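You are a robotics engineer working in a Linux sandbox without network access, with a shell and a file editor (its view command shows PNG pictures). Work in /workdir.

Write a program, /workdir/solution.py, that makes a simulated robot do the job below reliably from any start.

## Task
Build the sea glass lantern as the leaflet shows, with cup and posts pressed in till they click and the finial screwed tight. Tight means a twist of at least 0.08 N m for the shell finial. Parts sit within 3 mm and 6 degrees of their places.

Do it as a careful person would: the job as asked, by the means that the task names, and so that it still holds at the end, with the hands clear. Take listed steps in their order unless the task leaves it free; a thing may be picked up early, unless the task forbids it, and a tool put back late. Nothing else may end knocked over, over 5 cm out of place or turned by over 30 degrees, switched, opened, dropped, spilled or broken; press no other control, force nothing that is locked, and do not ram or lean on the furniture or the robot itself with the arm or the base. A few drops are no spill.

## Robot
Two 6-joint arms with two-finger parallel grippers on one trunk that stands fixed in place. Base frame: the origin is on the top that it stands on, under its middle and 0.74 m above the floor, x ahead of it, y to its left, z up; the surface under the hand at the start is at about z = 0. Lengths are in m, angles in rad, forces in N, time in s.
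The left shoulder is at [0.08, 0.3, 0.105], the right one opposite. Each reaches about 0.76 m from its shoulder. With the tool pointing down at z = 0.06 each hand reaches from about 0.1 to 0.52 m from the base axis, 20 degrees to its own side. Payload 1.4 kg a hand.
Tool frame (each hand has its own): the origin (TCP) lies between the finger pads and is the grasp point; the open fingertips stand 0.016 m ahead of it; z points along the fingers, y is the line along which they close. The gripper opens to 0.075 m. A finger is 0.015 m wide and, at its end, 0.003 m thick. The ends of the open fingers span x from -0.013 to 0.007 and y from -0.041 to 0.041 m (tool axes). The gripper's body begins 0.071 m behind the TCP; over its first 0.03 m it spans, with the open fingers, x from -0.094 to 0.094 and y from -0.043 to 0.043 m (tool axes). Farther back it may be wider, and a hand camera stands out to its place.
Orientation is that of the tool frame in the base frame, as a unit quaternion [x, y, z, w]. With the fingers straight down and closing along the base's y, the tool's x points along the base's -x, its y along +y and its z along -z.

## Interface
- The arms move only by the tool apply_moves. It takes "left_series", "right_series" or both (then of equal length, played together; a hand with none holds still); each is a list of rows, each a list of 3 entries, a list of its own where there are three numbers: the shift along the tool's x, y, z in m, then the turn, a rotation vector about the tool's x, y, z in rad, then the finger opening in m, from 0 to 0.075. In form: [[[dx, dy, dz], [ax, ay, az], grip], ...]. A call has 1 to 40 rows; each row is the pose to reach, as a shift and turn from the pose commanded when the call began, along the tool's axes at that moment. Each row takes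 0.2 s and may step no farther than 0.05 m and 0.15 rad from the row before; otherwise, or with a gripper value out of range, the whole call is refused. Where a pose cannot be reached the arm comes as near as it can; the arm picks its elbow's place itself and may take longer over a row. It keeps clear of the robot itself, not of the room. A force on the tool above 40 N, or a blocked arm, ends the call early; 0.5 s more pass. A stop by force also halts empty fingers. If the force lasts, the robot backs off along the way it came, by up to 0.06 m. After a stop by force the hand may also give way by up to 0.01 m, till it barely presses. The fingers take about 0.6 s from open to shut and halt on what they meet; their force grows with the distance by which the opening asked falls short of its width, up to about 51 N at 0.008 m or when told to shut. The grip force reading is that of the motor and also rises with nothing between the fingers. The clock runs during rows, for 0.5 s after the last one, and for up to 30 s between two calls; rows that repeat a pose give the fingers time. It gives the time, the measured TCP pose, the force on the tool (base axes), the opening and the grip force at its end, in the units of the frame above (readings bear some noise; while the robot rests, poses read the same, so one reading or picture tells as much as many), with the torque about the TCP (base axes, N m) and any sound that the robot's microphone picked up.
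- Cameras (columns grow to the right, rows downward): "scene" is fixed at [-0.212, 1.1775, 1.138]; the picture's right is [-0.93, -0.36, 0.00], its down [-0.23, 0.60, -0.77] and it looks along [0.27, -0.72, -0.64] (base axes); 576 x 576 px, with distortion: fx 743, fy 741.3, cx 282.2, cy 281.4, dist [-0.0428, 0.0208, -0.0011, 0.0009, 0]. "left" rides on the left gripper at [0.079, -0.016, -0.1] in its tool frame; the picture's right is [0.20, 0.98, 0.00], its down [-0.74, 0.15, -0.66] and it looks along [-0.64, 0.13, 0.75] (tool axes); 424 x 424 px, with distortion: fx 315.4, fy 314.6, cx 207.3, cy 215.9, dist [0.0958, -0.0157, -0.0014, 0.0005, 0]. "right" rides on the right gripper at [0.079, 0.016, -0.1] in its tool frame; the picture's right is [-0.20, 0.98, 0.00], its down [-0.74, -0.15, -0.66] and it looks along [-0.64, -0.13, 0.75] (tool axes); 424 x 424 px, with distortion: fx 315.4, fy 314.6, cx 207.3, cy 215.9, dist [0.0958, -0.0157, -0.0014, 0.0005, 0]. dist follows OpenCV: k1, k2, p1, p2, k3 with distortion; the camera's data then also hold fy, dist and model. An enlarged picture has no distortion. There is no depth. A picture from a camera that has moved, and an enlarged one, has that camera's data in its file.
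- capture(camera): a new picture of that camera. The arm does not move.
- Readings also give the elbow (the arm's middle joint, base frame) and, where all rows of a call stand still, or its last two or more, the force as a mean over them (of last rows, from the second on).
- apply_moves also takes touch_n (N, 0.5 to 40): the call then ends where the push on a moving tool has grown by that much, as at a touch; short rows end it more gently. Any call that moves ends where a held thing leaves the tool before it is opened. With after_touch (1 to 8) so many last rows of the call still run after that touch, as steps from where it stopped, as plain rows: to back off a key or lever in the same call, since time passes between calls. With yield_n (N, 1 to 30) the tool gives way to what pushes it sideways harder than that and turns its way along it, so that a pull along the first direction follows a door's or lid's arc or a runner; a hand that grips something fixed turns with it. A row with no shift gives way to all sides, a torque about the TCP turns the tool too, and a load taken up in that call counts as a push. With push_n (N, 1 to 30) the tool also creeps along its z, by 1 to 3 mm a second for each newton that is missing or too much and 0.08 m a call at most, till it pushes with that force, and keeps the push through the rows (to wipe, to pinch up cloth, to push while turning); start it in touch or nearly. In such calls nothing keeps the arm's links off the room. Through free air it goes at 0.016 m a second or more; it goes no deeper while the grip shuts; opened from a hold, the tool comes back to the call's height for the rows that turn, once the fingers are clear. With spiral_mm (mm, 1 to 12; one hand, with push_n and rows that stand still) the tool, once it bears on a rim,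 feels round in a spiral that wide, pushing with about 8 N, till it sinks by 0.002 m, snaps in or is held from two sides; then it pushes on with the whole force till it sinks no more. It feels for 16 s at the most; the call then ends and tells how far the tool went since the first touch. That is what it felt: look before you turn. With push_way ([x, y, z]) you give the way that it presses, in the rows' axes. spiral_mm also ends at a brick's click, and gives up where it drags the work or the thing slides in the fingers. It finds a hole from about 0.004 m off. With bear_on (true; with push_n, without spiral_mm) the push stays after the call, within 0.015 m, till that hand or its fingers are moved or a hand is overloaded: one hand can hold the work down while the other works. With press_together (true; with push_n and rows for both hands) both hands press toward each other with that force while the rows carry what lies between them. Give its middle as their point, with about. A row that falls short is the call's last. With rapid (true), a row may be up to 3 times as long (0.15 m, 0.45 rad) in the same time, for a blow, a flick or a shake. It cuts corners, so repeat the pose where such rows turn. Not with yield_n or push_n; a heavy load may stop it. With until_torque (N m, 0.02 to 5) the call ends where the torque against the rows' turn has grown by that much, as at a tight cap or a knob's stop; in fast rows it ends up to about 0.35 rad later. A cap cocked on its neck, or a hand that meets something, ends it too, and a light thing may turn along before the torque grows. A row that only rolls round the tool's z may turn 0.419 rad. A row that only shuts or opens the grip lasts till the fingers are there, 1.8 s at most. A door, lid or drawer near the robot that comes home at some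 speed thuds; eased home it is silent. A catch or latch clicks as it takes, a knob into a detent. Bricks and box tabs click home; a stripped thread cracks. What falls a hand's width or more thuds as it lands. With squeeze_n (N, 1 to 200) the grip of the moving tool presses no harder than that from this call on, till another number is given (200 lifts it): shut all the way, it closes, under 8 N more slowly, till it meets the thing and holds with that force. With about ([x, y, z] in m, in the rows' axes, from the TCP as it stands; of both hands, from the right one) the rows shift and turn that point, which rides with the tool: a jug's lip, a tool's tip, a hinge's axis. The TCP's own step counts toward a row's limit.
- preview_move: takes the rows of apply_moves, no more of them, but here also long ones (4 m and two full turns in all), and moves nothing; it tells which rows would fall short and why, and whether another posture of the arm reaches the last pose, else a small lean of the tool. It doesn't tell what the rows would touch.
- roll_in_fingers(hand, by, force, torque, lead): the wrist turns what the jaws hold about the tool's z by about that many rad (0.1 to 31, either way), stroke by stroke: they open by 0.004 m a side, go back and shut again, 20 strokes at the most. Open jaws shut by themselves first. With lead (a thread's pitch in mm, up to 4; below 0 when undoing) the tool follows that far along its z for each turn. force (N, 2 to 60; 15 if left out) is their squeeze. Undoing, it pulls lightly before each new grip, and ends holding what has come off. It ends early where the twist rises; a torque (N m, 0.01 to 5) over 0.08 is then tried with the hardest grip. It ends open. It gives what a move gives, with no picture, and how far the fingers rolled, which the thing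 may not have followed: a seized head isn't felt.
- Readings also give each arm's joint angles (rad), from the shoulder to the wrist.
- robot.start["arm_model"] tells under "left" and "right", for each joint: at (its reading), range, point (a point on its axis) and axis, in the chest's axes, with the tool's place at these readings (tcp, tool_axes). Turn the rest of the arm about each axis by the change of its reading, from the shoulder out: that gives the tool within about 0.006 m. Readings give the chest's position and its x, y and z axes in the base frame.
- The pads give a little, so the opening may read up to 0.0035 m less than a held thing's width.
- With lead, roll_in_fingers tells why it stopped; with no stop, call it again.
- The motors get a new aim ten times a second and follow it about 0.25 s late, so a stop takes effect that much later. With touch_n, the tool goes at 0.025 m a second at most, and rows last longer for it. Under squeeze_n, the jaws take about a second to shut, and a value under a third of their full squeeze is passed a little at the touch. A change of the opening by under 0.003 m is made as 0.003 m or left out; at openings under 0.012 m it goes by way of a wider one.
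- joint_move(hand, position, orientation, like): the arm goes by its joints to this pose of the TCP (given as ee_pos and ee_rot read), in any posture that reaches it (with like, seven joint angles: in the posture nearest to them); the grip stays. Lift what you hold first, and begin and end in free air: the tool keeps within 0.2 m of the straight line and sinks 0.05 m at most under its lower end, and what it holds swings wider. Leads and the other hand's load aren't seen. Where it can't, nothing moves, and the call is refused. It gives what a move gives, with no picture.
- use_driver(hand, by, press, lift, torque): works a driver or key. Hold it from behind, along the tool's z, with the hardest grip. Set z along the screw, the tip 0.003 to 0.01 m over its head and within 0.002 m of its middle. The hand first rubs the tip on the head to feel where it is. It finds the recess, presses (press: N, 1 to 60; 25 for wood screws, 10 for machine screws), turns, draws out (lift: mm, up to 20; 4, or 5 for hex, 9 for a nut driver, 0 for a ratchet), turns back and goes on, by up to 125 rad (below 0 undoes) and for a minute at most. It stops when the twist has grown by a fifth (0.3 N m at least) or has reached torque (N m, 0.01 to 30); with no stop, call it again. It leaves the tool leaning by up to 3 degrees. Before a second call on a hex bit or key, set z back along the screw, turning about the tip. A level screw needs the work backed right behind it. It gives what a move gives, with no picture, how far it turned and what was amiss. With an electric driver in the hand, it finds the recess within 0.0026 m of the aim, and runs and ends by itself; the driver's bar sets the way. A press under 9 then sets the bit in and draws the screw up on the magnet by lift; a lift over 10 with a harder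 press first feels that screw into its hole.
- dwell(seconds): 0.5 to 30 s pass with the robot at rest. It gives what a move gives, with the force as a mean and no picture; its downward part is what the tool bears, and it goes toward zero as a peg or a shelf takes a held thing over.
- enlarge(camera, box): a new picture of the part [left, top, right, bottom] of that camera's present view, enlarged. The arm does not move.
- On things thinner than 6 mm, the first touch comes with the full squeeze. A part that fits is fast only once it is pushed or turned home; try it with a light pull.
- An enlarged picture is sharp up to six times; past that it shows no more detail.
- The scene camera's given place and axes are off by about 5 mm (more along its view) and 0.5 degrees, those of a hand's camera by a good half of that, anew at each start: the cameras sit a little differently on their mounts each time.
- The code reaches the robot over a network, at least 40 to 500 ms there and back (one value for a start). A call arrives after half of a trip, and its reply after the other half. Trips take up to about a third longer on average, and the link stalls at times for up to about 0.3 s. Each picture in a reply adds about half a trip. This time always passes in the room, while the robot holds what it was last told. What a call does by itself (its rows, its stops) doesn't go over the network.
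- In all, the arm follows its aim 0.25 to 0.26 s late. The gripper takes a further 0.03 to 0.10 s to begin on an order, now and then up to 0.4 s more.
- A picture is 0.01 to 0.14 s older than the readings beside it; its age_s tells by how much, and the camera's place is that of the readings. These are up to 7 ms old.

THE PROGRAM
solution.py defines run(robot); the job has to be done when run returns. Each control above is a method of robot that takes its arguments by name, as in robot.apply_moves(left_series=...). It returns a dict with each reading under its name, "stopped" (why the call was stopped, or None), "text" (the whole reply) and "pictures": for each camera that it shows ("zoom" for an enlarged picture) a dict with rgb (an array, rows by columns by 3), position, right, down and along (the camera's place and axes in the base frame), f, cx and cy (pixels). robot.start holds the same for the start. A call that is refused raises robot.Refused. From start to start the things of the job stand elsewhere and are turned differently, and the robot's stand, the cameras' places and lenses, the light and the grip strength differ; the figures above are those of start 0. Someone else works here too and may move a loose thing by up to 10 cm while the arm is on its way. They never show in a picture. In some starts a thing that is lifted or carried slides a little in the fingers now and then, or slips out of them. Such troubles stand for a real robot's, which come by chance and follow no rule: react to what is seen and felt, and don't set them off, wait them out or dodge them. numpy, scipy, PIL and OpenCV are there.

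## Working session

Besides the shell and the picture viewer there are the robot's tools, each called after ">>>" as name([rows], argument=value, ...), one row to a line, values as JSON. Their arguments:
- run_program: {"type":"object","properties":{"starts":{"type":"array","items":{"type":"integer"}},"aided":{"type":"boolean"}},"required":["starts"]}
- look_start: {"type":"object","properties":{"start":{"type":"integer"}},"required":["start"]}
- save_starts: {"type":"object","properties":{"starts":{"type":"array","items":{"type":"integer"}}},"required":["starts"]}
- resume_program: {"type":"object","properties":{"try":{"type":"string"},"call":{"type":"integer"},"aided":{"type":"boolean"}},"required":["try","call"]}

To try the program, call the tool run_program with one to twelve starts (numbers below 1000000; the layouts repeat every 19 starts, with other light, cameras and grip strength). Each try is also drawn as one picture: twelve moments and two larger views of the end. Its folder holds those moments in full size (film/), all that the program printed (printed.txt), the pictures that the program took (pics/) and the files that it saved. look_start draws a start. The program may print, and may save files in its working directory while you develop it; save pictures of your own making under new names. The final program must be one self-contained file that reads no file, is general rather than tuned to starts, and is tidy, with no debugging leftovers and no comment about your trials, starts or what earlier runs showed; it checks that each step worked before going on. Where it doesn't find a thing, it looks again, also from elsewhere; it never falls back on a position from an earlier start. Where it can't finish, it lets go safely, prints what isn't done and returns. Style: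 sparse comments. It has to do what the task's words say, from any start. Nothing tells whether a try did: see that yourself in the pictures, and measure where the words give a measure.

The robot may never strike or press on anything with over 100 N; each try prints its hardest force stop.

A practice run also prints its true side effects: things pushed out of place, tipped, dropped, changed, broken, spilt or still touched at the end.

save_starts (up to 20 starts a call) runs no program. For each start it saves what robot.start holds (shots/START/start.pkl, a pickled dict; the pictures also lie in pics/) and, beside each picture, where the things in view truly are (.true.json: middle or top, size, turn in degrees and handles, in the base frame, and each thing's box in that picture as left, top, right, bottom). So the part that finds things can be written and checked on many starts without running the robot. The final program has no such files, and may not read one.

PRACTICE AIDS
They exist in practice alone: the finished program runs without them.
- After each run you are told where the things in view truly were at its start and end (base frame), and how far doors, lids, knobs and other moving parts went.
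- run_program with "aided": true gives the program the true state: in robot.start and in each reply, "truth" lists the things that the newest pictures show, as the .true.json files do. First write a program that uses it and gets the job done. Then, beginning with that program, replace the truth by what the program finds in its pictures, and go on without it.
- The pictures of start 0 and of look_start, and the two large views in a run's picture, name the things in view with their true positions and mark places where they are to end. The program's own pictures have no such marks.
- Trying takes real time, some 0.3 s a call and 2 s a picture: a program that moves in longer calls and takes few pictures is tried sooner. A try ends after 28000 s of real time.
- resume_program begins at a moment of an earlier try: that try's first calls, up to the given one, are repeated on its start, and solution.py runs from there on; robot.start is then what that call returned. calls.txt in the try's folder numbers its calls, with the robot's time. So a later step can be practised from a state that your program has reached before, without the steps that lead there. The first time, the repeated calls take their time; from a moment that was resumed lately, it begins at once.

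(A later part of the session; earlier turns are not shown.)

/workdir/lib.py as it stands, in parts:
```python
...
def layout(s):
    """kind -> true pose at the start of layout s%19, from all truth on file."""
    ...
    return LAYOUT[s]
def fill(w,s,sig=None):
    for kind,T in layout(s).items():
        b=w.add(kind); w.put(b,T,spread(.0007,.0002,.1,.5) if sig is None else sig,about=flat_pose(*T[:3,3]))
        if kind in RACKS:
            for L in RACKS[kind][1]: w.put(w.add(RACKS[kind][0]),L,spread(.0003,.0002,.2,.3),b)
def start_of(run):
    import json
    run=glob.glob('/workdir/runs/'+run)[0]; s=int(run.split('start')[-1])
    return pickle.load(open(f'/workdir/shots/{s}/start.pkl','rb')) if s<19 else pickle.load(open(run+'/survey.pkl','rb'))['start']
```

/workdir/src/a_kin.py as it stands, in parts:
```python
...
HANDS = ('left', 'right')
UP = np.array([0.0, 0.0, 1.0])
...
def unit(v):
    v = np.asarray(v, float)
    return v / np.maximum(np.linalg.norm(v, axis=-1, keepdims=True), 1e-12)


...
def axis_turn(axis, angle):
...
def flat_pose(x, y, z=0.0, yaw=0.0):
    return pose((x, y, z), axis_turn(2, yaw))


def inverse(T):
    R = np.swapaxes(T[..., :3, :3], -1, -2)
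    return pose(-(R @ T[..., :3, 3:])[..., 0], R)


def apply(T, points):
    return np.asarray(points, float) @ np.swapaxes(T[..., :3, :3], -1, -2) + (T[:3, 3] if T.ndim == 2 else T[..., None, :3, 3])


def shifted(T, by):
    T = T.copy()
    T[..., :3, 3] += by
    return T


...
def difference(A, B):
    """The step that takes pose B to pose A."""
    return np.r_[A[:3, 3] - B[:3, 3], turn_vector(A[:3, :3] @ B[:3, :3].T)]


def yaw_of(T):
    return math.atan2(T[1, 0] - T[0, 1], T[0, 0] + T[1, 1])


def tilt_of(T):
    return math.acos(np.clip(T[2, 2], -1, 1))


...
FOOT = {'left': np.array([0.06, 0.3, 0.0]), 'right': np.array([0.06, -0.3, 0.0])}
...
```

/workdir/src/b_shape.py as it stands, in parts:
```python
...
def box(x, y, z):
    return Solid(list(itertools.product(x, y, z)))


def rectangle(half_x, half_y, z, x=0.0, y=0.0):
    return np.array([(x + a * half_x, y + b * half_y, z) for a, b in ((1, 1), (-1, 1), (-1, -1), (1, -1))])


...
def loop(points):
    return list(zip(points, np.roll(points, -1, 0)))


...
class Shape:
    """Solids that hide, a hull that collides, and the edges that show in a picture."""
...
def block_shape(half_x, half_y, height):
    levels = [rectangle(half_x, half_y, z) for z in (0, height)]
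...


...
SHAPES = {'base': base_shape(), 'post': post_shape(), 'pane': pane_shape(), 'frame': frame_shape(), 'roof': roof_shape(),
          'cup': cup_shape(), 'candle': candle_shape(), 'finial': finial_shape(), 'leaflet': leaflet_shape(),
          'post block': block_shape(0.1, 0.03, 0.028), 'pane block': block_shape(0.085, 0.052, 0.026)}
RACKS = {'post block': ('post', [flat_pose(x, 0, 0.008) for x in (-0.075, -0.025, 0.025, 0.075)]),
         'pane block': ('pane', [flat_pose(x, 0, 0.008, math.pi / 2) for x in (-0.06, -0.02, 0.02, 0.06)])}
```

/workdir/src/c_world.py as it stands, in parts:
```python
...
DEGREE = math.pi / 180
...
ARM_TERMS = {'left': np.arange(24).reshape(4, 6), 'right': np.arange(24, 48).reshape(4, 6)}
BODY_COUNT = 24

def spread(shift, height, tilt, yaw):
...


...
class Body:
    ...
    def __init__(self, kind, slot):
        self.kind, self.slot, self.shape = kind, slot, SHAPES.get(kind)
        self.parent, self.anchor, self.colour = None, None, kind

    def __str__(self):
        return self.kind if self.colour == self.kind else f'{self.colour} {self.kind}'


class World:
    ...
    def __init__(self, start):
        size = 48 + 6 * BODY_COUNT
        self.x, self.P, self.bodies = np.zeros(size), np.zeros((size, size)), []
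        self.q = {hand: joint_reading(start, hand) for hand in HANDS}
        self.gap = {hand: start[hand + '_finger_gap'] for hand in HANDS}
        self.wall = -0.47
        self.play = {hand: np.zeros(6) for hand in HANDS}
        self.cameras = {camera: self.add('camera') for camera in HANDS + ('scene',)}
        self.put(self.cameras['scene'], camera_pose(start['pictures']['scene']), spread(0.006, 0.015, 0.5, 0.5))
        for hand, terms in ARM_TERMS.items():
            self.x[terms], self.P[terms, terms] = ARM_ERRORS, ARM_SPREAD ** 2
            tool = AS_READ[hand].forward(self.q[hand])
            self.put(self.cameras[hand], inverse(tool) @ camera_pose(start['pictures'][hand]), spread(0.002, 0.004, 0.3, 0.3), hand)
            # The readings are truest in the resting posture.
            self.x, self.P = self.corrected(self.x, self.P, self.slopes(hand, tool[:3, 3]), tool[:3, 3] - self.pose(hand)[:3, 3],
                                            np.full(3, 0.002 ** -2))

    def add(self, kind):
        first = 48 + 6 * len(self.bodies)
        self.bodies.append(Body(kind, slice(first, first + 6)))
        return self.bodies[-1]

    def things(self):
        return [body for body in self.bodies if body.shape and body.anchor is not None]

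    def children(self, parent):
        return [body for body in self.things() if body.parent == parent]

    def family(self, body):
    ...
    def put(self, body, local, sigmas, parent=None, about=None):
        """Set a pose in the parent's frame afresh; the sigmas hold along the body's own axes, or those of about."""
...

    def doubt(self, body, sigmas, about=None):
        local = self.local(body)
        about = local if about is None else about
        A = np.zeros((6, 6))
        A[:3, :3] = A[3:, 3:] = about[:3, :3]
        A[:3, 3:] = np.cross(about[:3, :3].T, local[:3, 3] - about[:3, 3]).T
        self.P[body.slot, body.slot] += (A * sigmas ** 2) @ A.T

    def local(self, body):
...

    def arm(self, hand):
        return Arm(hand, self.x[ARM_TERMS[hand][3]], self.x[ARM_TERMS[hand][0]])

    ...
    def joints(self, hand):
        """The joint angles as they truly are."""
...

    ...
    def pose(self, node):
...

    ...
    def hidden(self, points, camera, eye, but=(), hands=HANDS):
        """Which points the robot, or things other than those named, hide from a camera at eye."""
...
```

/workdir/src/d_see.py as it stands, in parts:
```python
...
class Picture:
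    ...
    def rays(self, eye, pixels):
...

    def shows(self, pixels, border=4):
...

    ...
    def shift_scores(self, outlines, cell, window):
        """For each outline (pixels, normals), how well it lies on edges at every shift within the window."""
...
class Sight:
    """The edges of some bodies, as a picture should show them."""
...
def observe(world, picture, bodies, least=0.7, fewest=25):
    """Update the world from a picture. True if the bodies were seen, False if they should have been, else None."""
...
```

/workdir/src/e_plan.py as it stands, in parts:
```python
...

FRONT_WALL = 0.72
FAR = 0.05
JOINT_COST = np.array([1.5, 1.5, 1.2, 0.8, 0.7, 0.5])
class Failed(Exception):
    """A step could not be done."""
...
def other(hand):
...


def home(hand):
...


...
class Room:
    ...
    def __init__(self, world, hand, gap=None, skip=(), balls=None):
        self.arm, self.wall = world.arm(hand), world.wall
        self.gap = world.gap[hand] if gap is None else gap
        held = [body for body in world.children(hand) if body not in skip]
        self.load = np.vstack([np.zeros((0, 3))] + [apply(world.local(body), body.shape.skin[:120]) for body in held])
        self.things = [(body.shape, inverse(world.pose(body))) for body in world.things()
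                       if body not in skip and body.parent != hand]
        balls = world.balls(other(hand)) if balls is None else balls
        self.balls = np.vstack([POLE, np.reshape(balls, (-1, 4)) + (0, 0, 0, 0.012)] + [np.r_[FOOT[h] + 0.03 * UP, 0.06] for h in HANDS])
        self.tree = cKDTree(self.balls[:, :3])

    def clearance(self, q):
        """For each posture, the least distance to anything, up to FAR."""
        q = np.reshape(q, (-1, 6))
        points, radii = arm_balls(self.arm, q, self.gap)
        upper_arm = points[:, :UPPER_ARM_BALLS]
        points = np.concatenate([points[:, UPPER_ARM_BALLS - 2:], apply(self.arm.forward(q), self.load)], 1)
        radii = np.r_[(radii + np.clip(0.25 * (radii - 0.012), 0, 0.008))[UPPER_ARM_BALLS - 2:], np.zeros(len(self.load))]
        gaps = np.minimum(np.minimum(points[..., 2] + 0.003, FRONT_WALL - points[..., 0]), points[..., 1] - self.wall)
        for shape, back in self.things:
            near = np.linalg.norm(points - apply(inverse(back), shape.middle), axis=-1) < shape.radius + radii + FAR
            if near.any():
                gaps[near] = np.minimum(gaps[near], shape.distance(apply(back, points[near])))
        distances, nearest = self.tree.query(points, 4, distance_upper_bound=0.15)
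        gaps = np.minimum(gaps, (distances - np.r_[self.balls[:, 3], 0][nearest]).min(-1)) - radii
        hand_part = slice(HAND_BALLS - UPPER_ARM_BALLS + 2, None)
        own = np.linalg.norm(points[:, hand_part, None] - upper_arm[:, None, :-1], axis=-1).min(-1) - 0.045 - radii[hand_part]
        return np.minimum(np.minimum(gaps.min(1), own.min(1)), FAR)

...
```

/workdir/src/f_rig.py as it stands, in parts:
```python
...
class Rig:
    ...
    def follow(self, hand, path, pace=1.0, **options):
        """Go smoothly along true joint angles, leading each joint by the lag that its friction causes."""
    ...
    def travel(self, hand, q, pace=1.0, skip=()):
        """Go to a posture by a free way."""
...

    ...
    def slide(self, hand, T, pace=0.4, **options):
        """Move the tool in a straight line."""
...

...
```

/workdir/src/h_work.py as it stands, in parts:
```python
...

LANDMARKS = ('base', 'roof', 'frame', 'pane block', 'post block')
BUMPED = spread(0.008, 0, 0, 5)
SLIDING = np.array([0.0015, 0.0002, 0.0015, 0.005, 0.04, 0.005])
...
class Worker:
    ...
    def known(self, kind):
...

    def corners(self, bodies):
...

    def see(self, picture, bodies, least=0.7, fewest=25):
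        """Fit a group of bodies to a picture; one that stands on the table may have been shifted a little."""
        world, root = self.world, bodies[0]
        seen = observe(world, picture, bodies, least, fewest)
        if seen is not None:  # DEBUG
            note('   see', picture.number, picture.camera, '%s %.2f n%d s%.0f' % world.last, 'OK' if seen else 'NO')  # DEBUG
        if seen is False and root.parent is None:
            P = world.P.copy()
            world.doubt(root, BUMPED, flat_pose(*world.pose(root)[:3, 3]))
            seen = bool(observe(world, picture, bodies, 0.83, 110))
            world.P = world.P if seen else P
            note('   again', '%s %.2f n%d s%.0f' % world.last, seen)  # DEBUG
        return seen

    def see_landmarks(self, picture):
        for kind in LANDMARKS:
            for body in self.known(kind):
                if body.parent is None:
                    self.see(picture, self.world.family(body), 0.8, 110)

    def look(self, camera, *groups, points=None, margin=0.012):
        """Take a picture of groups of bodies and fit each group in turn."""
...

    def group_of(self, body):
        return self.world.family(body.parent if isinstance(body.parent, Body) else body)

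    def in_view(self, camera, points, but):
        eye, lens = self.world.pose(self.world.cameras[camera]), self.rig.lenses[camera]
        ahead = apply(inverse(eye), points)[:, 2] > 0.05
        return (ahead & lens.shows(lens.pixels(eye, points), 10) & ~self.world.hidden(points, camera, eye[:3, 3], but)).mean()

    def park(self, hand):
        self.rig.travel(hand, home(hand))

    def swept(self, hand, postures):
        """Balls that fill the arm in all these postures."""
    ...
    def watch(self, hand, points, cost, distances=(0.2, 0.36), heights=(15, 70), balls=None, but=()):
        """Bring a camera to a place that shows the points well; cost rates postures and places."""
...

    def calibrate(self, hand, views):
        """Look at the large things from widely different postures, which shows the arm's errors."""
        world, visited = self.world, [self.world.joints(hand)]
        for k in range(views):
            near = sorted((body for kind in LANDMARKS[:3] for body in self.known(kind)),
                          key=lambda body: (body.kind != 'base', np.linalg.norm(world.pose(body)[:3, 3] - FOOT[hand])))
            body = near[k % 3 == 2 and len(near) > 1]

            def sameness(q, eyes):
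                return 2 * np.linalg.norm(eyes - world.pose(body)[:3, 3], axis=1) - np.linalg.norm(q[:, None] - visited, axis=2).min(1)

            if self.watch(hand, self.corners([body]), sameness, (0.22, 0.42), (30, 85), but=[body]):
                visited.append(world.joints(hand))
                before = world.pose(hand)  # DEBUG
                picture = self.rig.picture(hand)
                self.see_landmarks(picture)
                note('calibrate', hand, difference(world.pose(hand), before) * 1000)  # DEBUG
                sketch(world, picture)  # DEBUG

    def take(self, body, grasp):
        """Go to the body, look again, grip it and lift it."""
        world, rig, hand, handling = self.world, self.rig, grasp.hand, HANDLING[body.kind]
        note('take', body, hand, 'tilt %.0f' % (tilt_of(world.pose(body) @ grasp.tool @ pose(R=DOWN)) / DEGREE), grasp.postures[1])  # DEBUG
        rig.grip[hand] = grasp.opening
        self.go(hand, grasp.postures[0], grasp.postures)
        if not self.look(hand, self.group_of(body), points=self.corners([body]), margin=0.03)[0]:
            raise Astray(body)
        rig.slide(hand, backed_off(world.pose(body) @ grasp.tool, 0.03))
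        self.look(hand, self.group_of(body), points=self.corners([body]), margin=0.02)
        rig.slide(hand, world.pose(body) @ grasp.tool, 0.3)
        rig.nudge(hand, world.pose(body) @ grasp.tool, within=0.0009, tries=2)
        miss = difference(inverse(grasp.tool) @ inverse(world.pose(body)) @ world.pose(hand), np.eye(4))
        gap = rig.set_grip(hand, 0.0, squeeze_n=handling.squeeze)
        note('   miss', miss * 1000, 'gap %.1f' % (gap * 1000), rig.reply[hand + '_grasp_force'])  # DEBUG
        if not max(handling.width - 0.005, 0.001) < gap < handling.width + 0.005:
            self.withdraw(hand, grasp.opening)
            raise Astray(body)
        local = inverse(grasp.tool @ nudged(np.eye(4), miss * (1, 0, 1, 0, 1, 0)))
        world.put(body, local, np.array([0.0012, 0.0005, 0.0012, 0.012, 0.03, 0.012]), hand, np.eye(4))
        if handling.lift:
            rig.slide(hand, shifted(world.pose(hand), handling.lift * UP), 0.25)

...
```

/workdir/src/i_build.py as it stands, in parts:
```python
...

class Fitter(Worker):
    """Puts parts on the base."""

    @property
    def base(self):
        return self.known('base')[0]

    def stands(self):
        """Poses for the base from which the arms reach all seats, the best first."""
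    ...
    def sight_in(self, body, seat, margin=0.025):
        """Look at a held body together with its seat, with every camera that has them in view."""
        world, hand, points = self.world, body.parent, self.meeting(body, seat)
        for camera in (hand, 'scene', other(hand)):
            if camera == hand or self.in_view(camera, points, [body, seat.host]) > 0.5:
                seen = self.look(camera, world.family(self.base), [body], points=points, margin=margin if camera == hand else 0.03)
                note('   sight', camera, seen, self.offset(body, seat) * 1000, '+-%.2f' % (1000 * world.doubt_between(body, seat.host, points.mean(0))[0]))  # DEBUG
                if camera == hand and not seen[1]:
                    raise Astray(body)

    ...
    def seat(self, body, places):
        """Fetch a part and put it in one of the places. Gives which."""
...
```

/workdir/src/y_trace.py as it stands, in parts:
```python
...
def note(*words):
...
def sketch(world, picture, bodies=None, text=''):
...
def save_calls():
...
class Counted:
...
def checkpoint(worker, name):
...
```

View /workdir/pics/v.png

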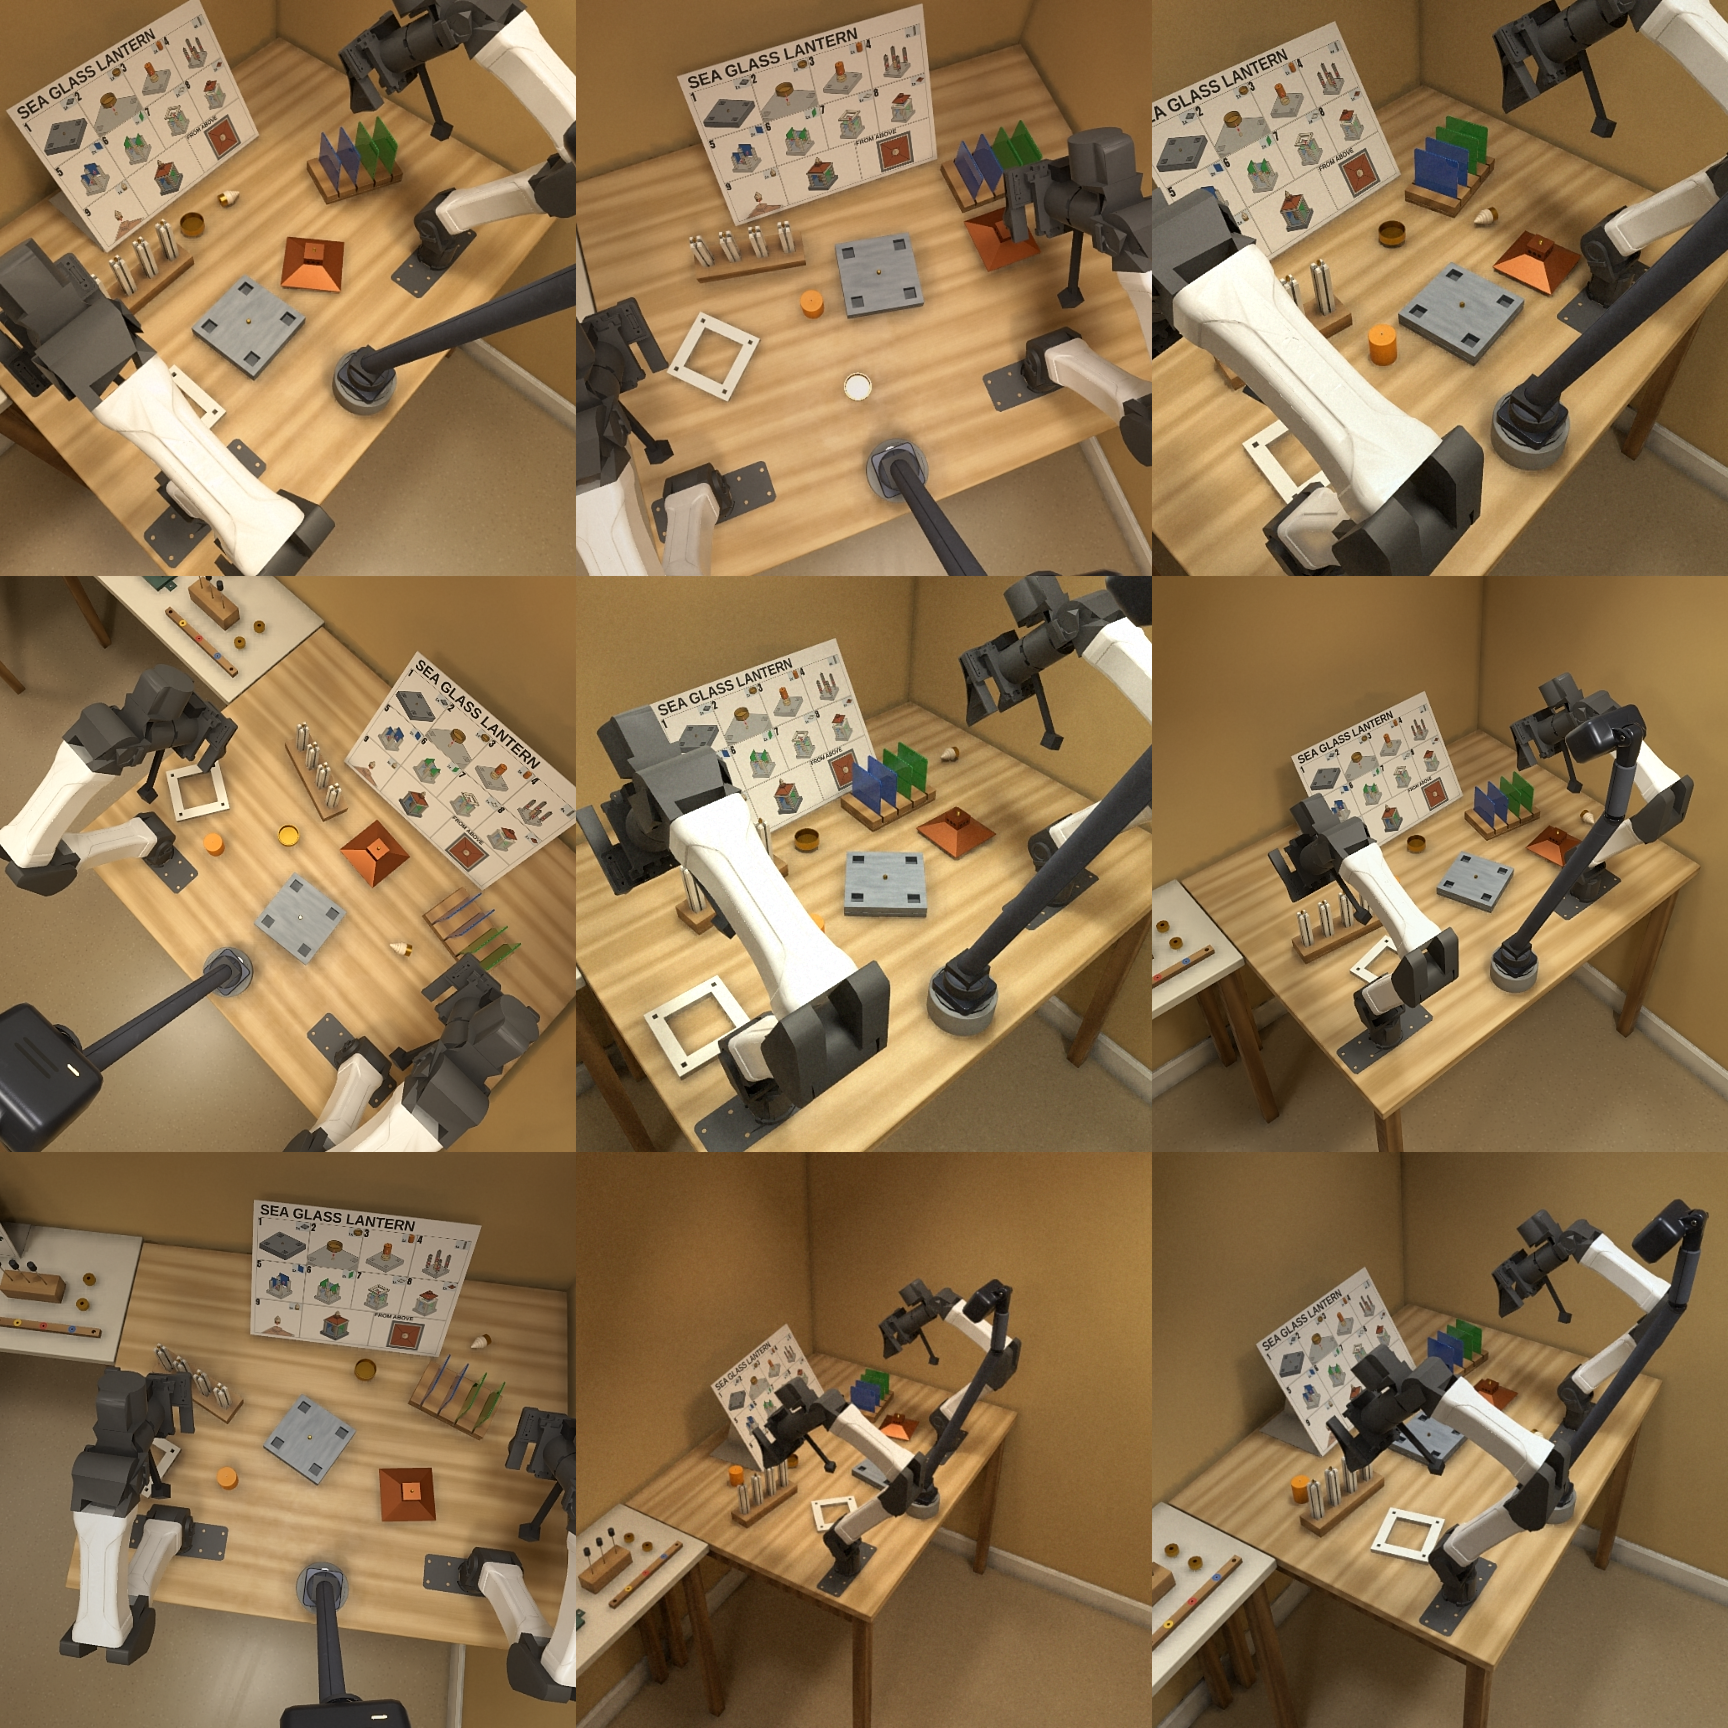

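```bash
cd /workdir && cp -r src old/src_018 && python3 - <<'E'
import re
def sub(f,a,b,n=1):
    s=open(f).read(); assert s.count(a)>=1,(f,a); open(f,'w').write(s.replace(a,b) if n==0 else s.replace(a,b,n))
# shapes
sub('src/b_shape.py',"""          'post block': block_shape(0.1, 0.03, 0.028), 'pane block': block_shape(0.085, 0.052, 0.026)}""",
"""          'post block': block_shape(0.1, 0.03, 0.028), 'pane block': block_shape(0.085, 0.052, 0.026),
          'table': Shape([box((-0.4, 0.4), (-0.5, 0.5), (-0.03, 0))], loop(rectangle(0.4, 0.5, 0)))}
KIT = ('leaflet', 'base', 'roof', 'pane block', 'post block', 'frame', 'candle', 'cup', 'finial')""")
# world
sub('src/c_world.py',"BODY_COUNT = 24","BODY_COUNT = 21\nIN_RACK = np.array([0.0003, 0.0003, 0.0002, 0.0035, 0.0035, 0.005])")
sub('src/c_world.py',"""        self.parent, self.anchor, self.colour = None, None, kind

    def __str__(self):
        return self.kind if self.colour == self.kind else f'{self.colour} {self.kind}'
""","""        self.parent, self.anchor, self.blueness = None, None, 0.0

    def __str__(self):
        return self.kind

    @property
    def root(self):
        return self.parent if isinstance(self.parent, Body) else self
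""")
sub('src/c_world.py',"""                                            np.full(3, 0.002 ** -2))
""","""                                            np.full(3, 0.002 ** -2))
        self.table, self.kit = self.add('table'), [self.add(kind) for kind in KIT]
        for rack, (kind, places) in RACKS.items():
            for place in places:
                self.kit.append(self.add(kind))
                self.put(self.kit[-1], place, IN_RACK, self.all(rack)[0])
""")
sub('src/c_world.py',"""    def things(self):
        return [body for body in self.bodies if body.shape and body.anchor is not None]

    def children(self, parent):
        return [body for body in self.things() if body.parent == parent]
""","""    def all(self, kind):
        return [body for body in self.kit if body.kind == kind]

    def things(self):
        return [body for body in self.kit if body.root.anchor is not None]

    def missing(self):
        return [body for body in self.kit if body.anchor is None]

    def children(self, parent):
        return [body for body in self.kit if body.parent == parent]
""")
sub('src/c_world.py',"""    def doubt(self, body, sigmas, about=None):""","""    def forget(self, body):
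        body.parent, body.anchor = None, None

    def doubt(self, body, sigmas, about=None):""")
sub('src/c_world.py',"""    def arm(self, hand):""","""    def height(self, body):
        return max([body.shape.corners[:, 2].max()] + [apply(self.local(child), child.shape.corners)[:, 2].max() for child in self.children(body)])

    def arm(self, hand):""")
# room
sub('src/e_plan.py',"FRONT_WALL = 0.72\n","")
sub('src/e_plan.py',"""        self.gap = world.gap[hand] if gap is None else gap
""","""        self.gap = world.gap[hand] if gap is None else gap
        # What has not been found yet may be anywhere.
        self.floor = max([-0.003] + [world.height(body) for body in world.missing() if body.kind != 'leaflet'])
        self.front = FRONT_WALL if world.all('leaflet')[0].anchor is not None else FRONT_WALL - 0.23
""")
sub('src/e_plan.py',"points[..., 2] + 0.003, FRONT_WALL - points[..., 0])","points[..., 2] - self.floor, self.front - points[..., 0])")
sub('src/d_spot.py',"""TABLE = Shape([box((-0.4, 0.4), (-0.5, 0.5), (-0.03, 0))], loop(rectangle(0.4, 0.5, 0)))
""","")
sub('src/d_spot.py',"CELL = 0.005\n","CELL = 0.005\nFRONT_WALL = 0.72\n")
E
cat > src/d_spot.py <<'E'


# ---------------------------------------------------------------- spotting things that are not yet known

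# Colours as log red/green, log blue/green and log green, beside those of the table's wood: middle and spread.
WOOD = np.array([0.23, -0.42, 5.05])
COLOURS = {'wood': ((0, 0, -0.1), (0.035, 0.055, 0.35)), 'slate': ((-0.21, 0.36, 0), (0.04, 0.05, 0.25)),
           'white': ((-0.15, 0.27, 0.25), (0.05, 0.06, 0.2)), 'shell': ((-0.07, 0.15, -0.15), (0.04, 0.05, 0.35)),
           'copper': ((0.45, -0.35, -0.7), (0.1, 0.2, 0.5)), 'wax': ((0.32, -0.85, -0.3), (0.1, 0.35, 0.35)),
           'brass': ((0.22, -1.05, -0.65), (0.09, 0.35, 0.45)), 'blue': ((-0.35, 0.76, -0.85), (0.12, 0.14, 0.25)),
           'green': ((-0.6, -0.4, -0.55), (0.28, 0.22, 0.25))}
# For each kind its colours, the width and height of the patch that they make, and how far off its middle that may lie.
Patch = collections.namedtuple('Patch', 'colours width height reach')
PATCHES = {'leaflet': Patch(('white', 'shell'), 0.12, 0.13, 0.2), 'base': Patch(('slate',), 0.04, 0.02, 0.05),
           'roof': Patch(('copper',), 0.03, 0.02, 0.04), 'pane block': Patch(('blue', 'green'), 0.05, 0.06, 0.08),
           'post block': Patch(('shell', 'white'), 0.05, 0.07, 0.1), 'frame': Patch(('white',), 0.05, 0.01, 0.07),
           'candle': Patch(('wax',), 0.015, 0.025, 0.025), 'cup': Patch(('brass', 'white'), 0.015, 0.015, 0.025),
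           'finial': Patch(('shell', 'white', 'brass'), 0.012, 0.014, 0.025), 'post': Patch(('shell', 'white'), 0.025, 0.01, 0.05),
           'pane': Patch(('blue', 'green'), 0.03, 0.003, 0.05)}
FRONT_WALL = 0.72
CELL = 0.005
FLOOR_GRID = np.stack(np.meshgrid(np.arange(-0.1, 1.1, CELL), np.arange(-0.9, 0.6, CELL), [0.0]), -1)[:, :, 0]


def tints(picture, pixels):
    logs = np.log(picture.tone ** 2 + 2)
    red, green, blue = np.moveaxis(cv2.remap(logs, pixels.astype(np.float32), None, cv2.INTER_LINEAR, borderMode=cv2.BORDER_REPLICATE), -1, 0)
    return np.stack([red - green, blue - green, green], -1)


def likeness(tint, colours):
    """How surely the tints are of one of the colours rather than of bare wood or anything else."""
    def odds(colour):
        middle, width = COLOURS[colour]
        return np.exp(-0.5 * (((tint - middle) / width) ** 2).sum(-1))

    best = np.max([odds(colour) for colour in colours], 0)
    return best / (best + odds('wood') + 0.03)


def tints_of(world, picture, bodies):
    """The tints of what shows of some bodies."""
    eye = world.pose(world.cameras[picture.camera])
    points = np.vstack([apply(world.pose(body), 0.9 * body.shape.skin + 0.1 * body.shape.middle) for body in bodies])
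    pixels = picture.pixels(eye, points)
    pixels = pixels[picture.shows(pixels) & ~world.hidden(points, picture.camera, eye[:3, 3], bodies)]
    return tints(picture, pixels[None])[0] if len(pixels) else np.zeros((0, 3))


class Scan:
    """The colours of a picture, laid out on the plane of the table; what is known there is blanked."""

    def __init__(self, world, picture):
        self.world, self.picture = world, picture
        eye = world.pose(world.cameras[picture.camera])
        self.eye, pixels = eye[:3, 3], picture.pixels(eye, FLOOR_GRID)
        self.bare = picture.shows(pixels, 1) & (apply(inverse(eye), FLOOR_GRID)[..., 2] > 0.05)
        self.tint = tints(picture, np.clip(pixels, 0, picture.size))
        self.blank_known()
        table = self.bare & (FLOOR_GRID[..., 0] < FRONT_WALL) & (FLOOR_GRID[..., 1] > world.wall)
        wood = self.tint[table & (np.abs(self.tint - WOOD) < (0.13, 0.15, 0.7)).all(-1)]
        self.wood = np.median(wood, 0) if len(wood) > 200 else WOOD

    def blank_known(self):
        coarse = self.bare[::2, ::2].copy()
        coarse[coarse] = ~self.world.hidden(FLOOR_GRID[::2, ::2][coarse] + 0.001 * UP, self.picture.camera, self.eye)
        self.bare &= cv2.resize(coarse.astype(np.uint8), self.bare.shape[::-1], interpolation=cv2.INTER_NEAREST) > 0

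    def patches(self, kind, count):
        """The middles of the patches on the table that have the colours and the size of a kind of thing, the best first."""
        colours, width, height, _ = PATCHES[kind]
        bare = cv2.erode(self.bare.astype(np.uint8), np.ones((3, 3))) > 0
        like = np.zeros(bare.shape, np.float32)
        like[bare] = likeness(self.tint[bare] - self.wood, colours)
        score = cv2.GaussianBlur(like, (0, 0), width / CELL) - 0.8 * cv2.GaussianBlur(like, (0, 0), 2 * width / CELL)
        middles = self.eye + (FLOOR_GRID - self.eye) * (1 - height / self.eye[2])
        peaks = (score >= cv2.dilate(score, np.ones((int(width / CELL) * 2 + 1,) * 2))) & (score > 0.05)
        peaks &= (middles[..., 0] > -0.05) & (middles[..., 0] < FRONT_WALL) & (np.abs(middles[..., 1] + 0.06) < 0.53)
        order = np.argsort(-score[peaks])[:count]
        self.scores = score[peaks][order]  # DEBUG
        return middles[peaks][order]


def rests_of(kind):
    """The poses in which a thing can rest on the table, with its middle over the origin."""
    lying = {'post': 0.01, 'candle': 0.02, 'finial': 0.014}
    middle = SHAPES[kind].middle[2]
    return [np.eye(4)] + ([pose((-middle, 0, lying[kind]), axis_turn(1, math.pi / 2))] if kind in lying else [])


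def match(world, picture, body, spot):
    """Put a body in the resting pose near a spot in which its edges meet the picture's best. Gives how well they do."""
    eye = world.pose(world.cameras[picture.camera])
    scale = picture.f / np.linalg.norm(spot - eye[:3, 3])
    cell = min((1, 1.5, 2, 3, 4), key=lambda cell: abs(cell - body.shape.radius * scale / 35))
    step = 2.5 * cell / (body.shape.radius * scale)
    poses, outlines = [], []
    for rest in rests_of(body.kind):
        period = max(body.shape.period, step) if rest[2, 2] > 0.5 else 2 * math.pi
        for yaw in np.linspace(0, period, int(period / step + 0.999), endpoint=False):
            poses.append(flat_pose(*spot[:2], 0, yaw) @ rest)
            world.put(body, poses[-1], np.zeros(6))
            sight = Sight(world, picture, world.family(body), 3 * cell)
            outlines.append((sight.pixels, sight.normals))
    scores, shifts = picture.shift_scores(outlines, cell, PATCHES[body.kind].reach * scale)
    counts = np.array([len(pixels) for pixels, _ in outlines])
    scores *= (counts / max(counts.max(), 1))[:, None, None] ** 0.3
    k, row, column = np.unravel_index(scores.argmax(), scores.shape)
    ray = picture.rays(eye, picture.pixels(eye, spot) + shifts[row, column])[0]
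    moved = eye[:3, 3] + ray * (spot[2] - eye[2, 3]) / min(ray[2], -1e-3)
    world.put(body, shifted(poses[k], moved - spot), spread(0.04, 0.0002, 0.1, 8), about=flat_pose(*moved[:2]))
    return scores.max()
E
python3 - <<'E'
s=open('/workdir/src/h_work.py').read()
a=s.index("    def calibrate(self"); b=s.index("    def take(self")
s=s[:a]+s[b:]
s=s.replace("""    def see_landmarks(self, picture):
        for kind in LANDMARKS:
            for body in self.known(kind):
                if body.parent is None:
                    self.see(picture, self.world.family(body), 0.8, 110)

""","").replace("LANDMARKS = ('base', 'roof', 'frame', 'pane block', 'post block')\n","")
s=s.replace("""    def group_of(self, body):
        return self.world.family(body.parent if isinstance(body.parent, Body) else body)

""","").replace("self.group_of(body)","world.family(body.root)")
s=s.replace("""    def in_view(self, camera, points, but):""","""    def in_view(self, camera, points, but=()):""").replace("""return (ahead & lens.shows(lens.pixels(eye, points), 10) & ~self.world.hidden(points, camera, eye[:3, 3], but)).mean()""","""return ahead & lens.shows(lens.pixels(eye, points), 10) & ~self.world.hidden(points, camera, eye[:3, 3], but)""")
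open('/workdir/src/h_work.py','w').write(s)
s=open('/workdir/src/i_build.py').read()
s=s.replace("self.in_view(camera, points, [body, seat.host]) > 0.5","self.in_view(camera, points, [body, seat.host]).mean() > 0.5").replace("class Fitter(Worker)","class Fitter(Finder)")
open('/workdir/src/i_build.py','w').write(s)
E
cat > src/h_zfind.py <<'E'


# ---------------------------------------------------------------- finding things

LANDMARKS = ('base', 'roof', 'frame', 'pane block', 'post block')
SPOTS = np.array(list(itertools.product(np.arange(0.02, 0.66, 0.04), np.arange(-0.54, 0.45, 0.04), [0.02])))


class Finder(Worker):
    """Searches the table with all cameras."""

    def recognise(self, camera, body, spot, wood):
        """Take a close picture of a spot, and keep the body there if its edges and colours show."""
        world, patch = self.world, PATCHES[body.kind]
        state = world.x.copy(), world.P.copy()
        picture = self.rig.picture(camera, spot[None], body.shape.radius + patch.reach)
        score = match(world, picture, body, spot)
        family = world.family(body)
        world.last = ('', 0, 0, 0)  # DEBUG
        seen = observe(world, picture, family, 0.75, 60)
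        tint = tints_of(world, picture, family)
        share = likeness(tint - wood, patch.colours).mean() if len(tint) else 0
        note('   candidate', picture.number, camera, body.kind.replace(' ', '_'), '%.3f %.3f' % tuple(apply(world.pose(body), body.shape.middle)[:2]), 'match %.2f' % score, '%.2f n %d s %.0f' % world.last[1:], 'colour %.2f' % share, seen)  # DEBUG
        sketch(world, picture, family, '%s %s' % (body.kind, seen))  # DEBUG
        if seen and share > 0.1:
            return True
        world.x, world.P = state
        world.forget(body)
        return False

    def search(self, camera):
        """Take a picture, fit the large things in it and look for all that is missing."""
        world, picture = self.world, self.rig.picture(camera)
        for body in world.things():
            if body.kind in LANDMARKS and body.parent is None and self.see(picture, world.family(body), 0.8, 110):
                for pane in world.children(body):
                    pane.blueness += (tints_of(world, picture, [pane])[:, 1] - WOOD[1] - 0.15).sum()
        scan = Scan(world, picture)
        for body in world.missing():
            spots = scan.patches(body.kind, 2)
            note('   seeds', body.kind, scan.scores)  # DEBUG
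            if any(self.recognise(camera, body, spot, scan.wood) for spot in spots):
                scan.blank_known()
        sketch(world, picture)  # DEBUG

    def find_wall(self):
        """The wall stands beyond the table's right edge."""
        world = self.world
        state = world.x.copy(), world.P.copy()
        world.put(world.table, flat_pose(FRONT_WALL - 0.4, 0), np.array([0.02, 0.07, 0, 0, 0, 0.01]))
        picture = self.rig.picture('scene')
        if observe(world, picture, [world.table], 0.5, 60):
            world.wall = world.pose(world.table)[1, 3] - 0.5
        note('table', '%s %.2f n%d s%.0f' % world.last, world.pose(world.table)[:3, 3] * 1000, yaw_of(world.pose(world.table)), world.wall)  # DEBUG
        sketch(world, picture, [world.table])  # DEBUG
        world.x, world.P = state

    def calibrate(self, hand, views):
        """Look at the large things from widely different postures, which shows the arm's errors."""
        world, visited = self.world, [self.world.joints(hand)]
        for k in range(views):
            near = sorted((body for body in world.things() if body.kind in LANDMARKS),
                          key=lambda body: (body.kind != 'base', body.kind in RACKS, np.linalg.norm(world.pose(body)[:3, 3] - FOOT[hand])))
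            body = near[k % 3 == 2 and len(near) > 1]

            def sameness(q, eyes):
                return 2 * np.linalg.norm(eyes - world.pose(body)[:3, 3], axis=1) - np.linalg.norm(q[:, None] - visited, axis=2).min(1)

            if self.watch(hand, self.corners([body]), sameness, (0.22, 0.42), (30, 85), but=[body]):
                visited.append(world.joints(hand))
                before = world.pose(hand)  # DEBUG
                self.search(hand)
                note('calibrate', hand, difference(world.pose(hand), before) * 1000)  # DEBUG
        self.park(hand)

    def explore(self, done, around=None):
        """Look over the table, place by place and first around the given point, till done says so."""
        world = self.world
        distances = np.linalg.norm(SPOTS - ((0.3, -0.1, 0) if around is None else around), axis=1)
        worth = 1 / (1 + (distances / (0.4 if around is None else 0.1)) ** 2)
        close = np.linalg.norm(SPOTS[:, None] - SPOTS, axis=2) < 0.1
        self.search('scene')
        for _ in range(24):
            if done():
                return
            target = close[np.argmax(close @ worth)]
            hand = HANDS[int(SPOTS[target, 1].mean() < self.random.normal(0, 0.1))]
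            for hand in (hand, other(hand)):
                self.park(other(hand))
                if self.watch(hand, SPOTS[target], lambda q, eyes: 1 - unit(eyes - SPOTS[target].mean(0))[:, 2], (0.3, 0.5), (35, 90)):
                    note('explore', hand, SPOTS[target].mean(0), [str(body) for body in world.missing()])  # DEBUG
                    self.search(hand)
                    worth[self.in_view(hand, SPOTS)] *= 0.2
                    break
            worth[target] *= 0.5
        raise Failed('not found: ' + ', '.join(map(str, world.missing())))

    def survey(self):
        world, rig = self.world, self.rig
        for hand in HANDS:
            rig.slide(hand, shifted(world.pose(hand), (-0.04, 0, 0.035)))
            rig.follow(hand, [home(hand)])
        self.explore(lambda: any(body.kind in LANDMARKS for body in world.things()))
        for hand in HANDS:
            self.calibrate(hand, 6)
        self.find_wall()
        self.explore(lambda: not world.missing())
E
cat > src/x_survey2.py <<'E'
def run(robot):
    robot=Counted(robot); k=Fitter(robot); w=k.world; rig=k.rig
    try:
        k.survey()
    except Failed as e: print('FAILED',e); note('FAILED',e)
    finally:
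        for b in w.things(): note('found',b.kind.replace(' ','_'),*['%.4f'%v for v in apply(w.pose(b),b.shape.middle)],'%.1f %.1f'%(yaw_of(w.pose(b))/DEGREE,tilt_of(w.pose(b))/DEGREE),'%.0f'%b.blueness)
        checkpoint(k,'survey'); save_calls()
E
python3 - <<'E'
s=open('/workdir/src/h_work.py').read()
s=s.replace("""    def park(self, hand):
        self.rig.travel(hand, home(hand))
""","""    def park(self, hand):
        if np.abs(self.world.joints(hand) - home(hand)).max() > 0.1:
            self.rig.travel(hand, home(hand))
""")
open('/workdir/src/h_work.py','w').write(s)
s=open('/workdir/lib.py').read()
a=s.index("def fill("); b=s.index("def start_of")
s=s[:a]+'''def fill(w,s,sig=None):
    for kind,T in layout(s).items():
        w.put(w.all(kind)[0],T,spread(.0007,.0002,.1,.5) if sig is None else sig,about=flat_pose(*T[:3,3]))
'''+s[b:]
open('/workdir/lib.py','w').write(s)
E
./mk.sh src/x_survey2.py; cat > t_lay.py <<'E'
exec(open('lib.py').read())
for s in range(19): print(s,[k for k in KIT if k not in layout(s)])
E
python3 t_lay.py
```

```text
0 ['leaflet']
1 ['leaflet']
2 []
3 ['leaflet']
4 []
5 []
6 ['leaflet']
7 ['leaflet']
8 ['leaflet']
9 ['leaflet']
10 ['leaflet']
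11 ['candle']
12 ['leaflet']
13 ['leaflet']
14 ['leaflet']
15 ['leaflet']
16 ['leaflet']
17 ['leaflet']
18 ['leaflet']
```

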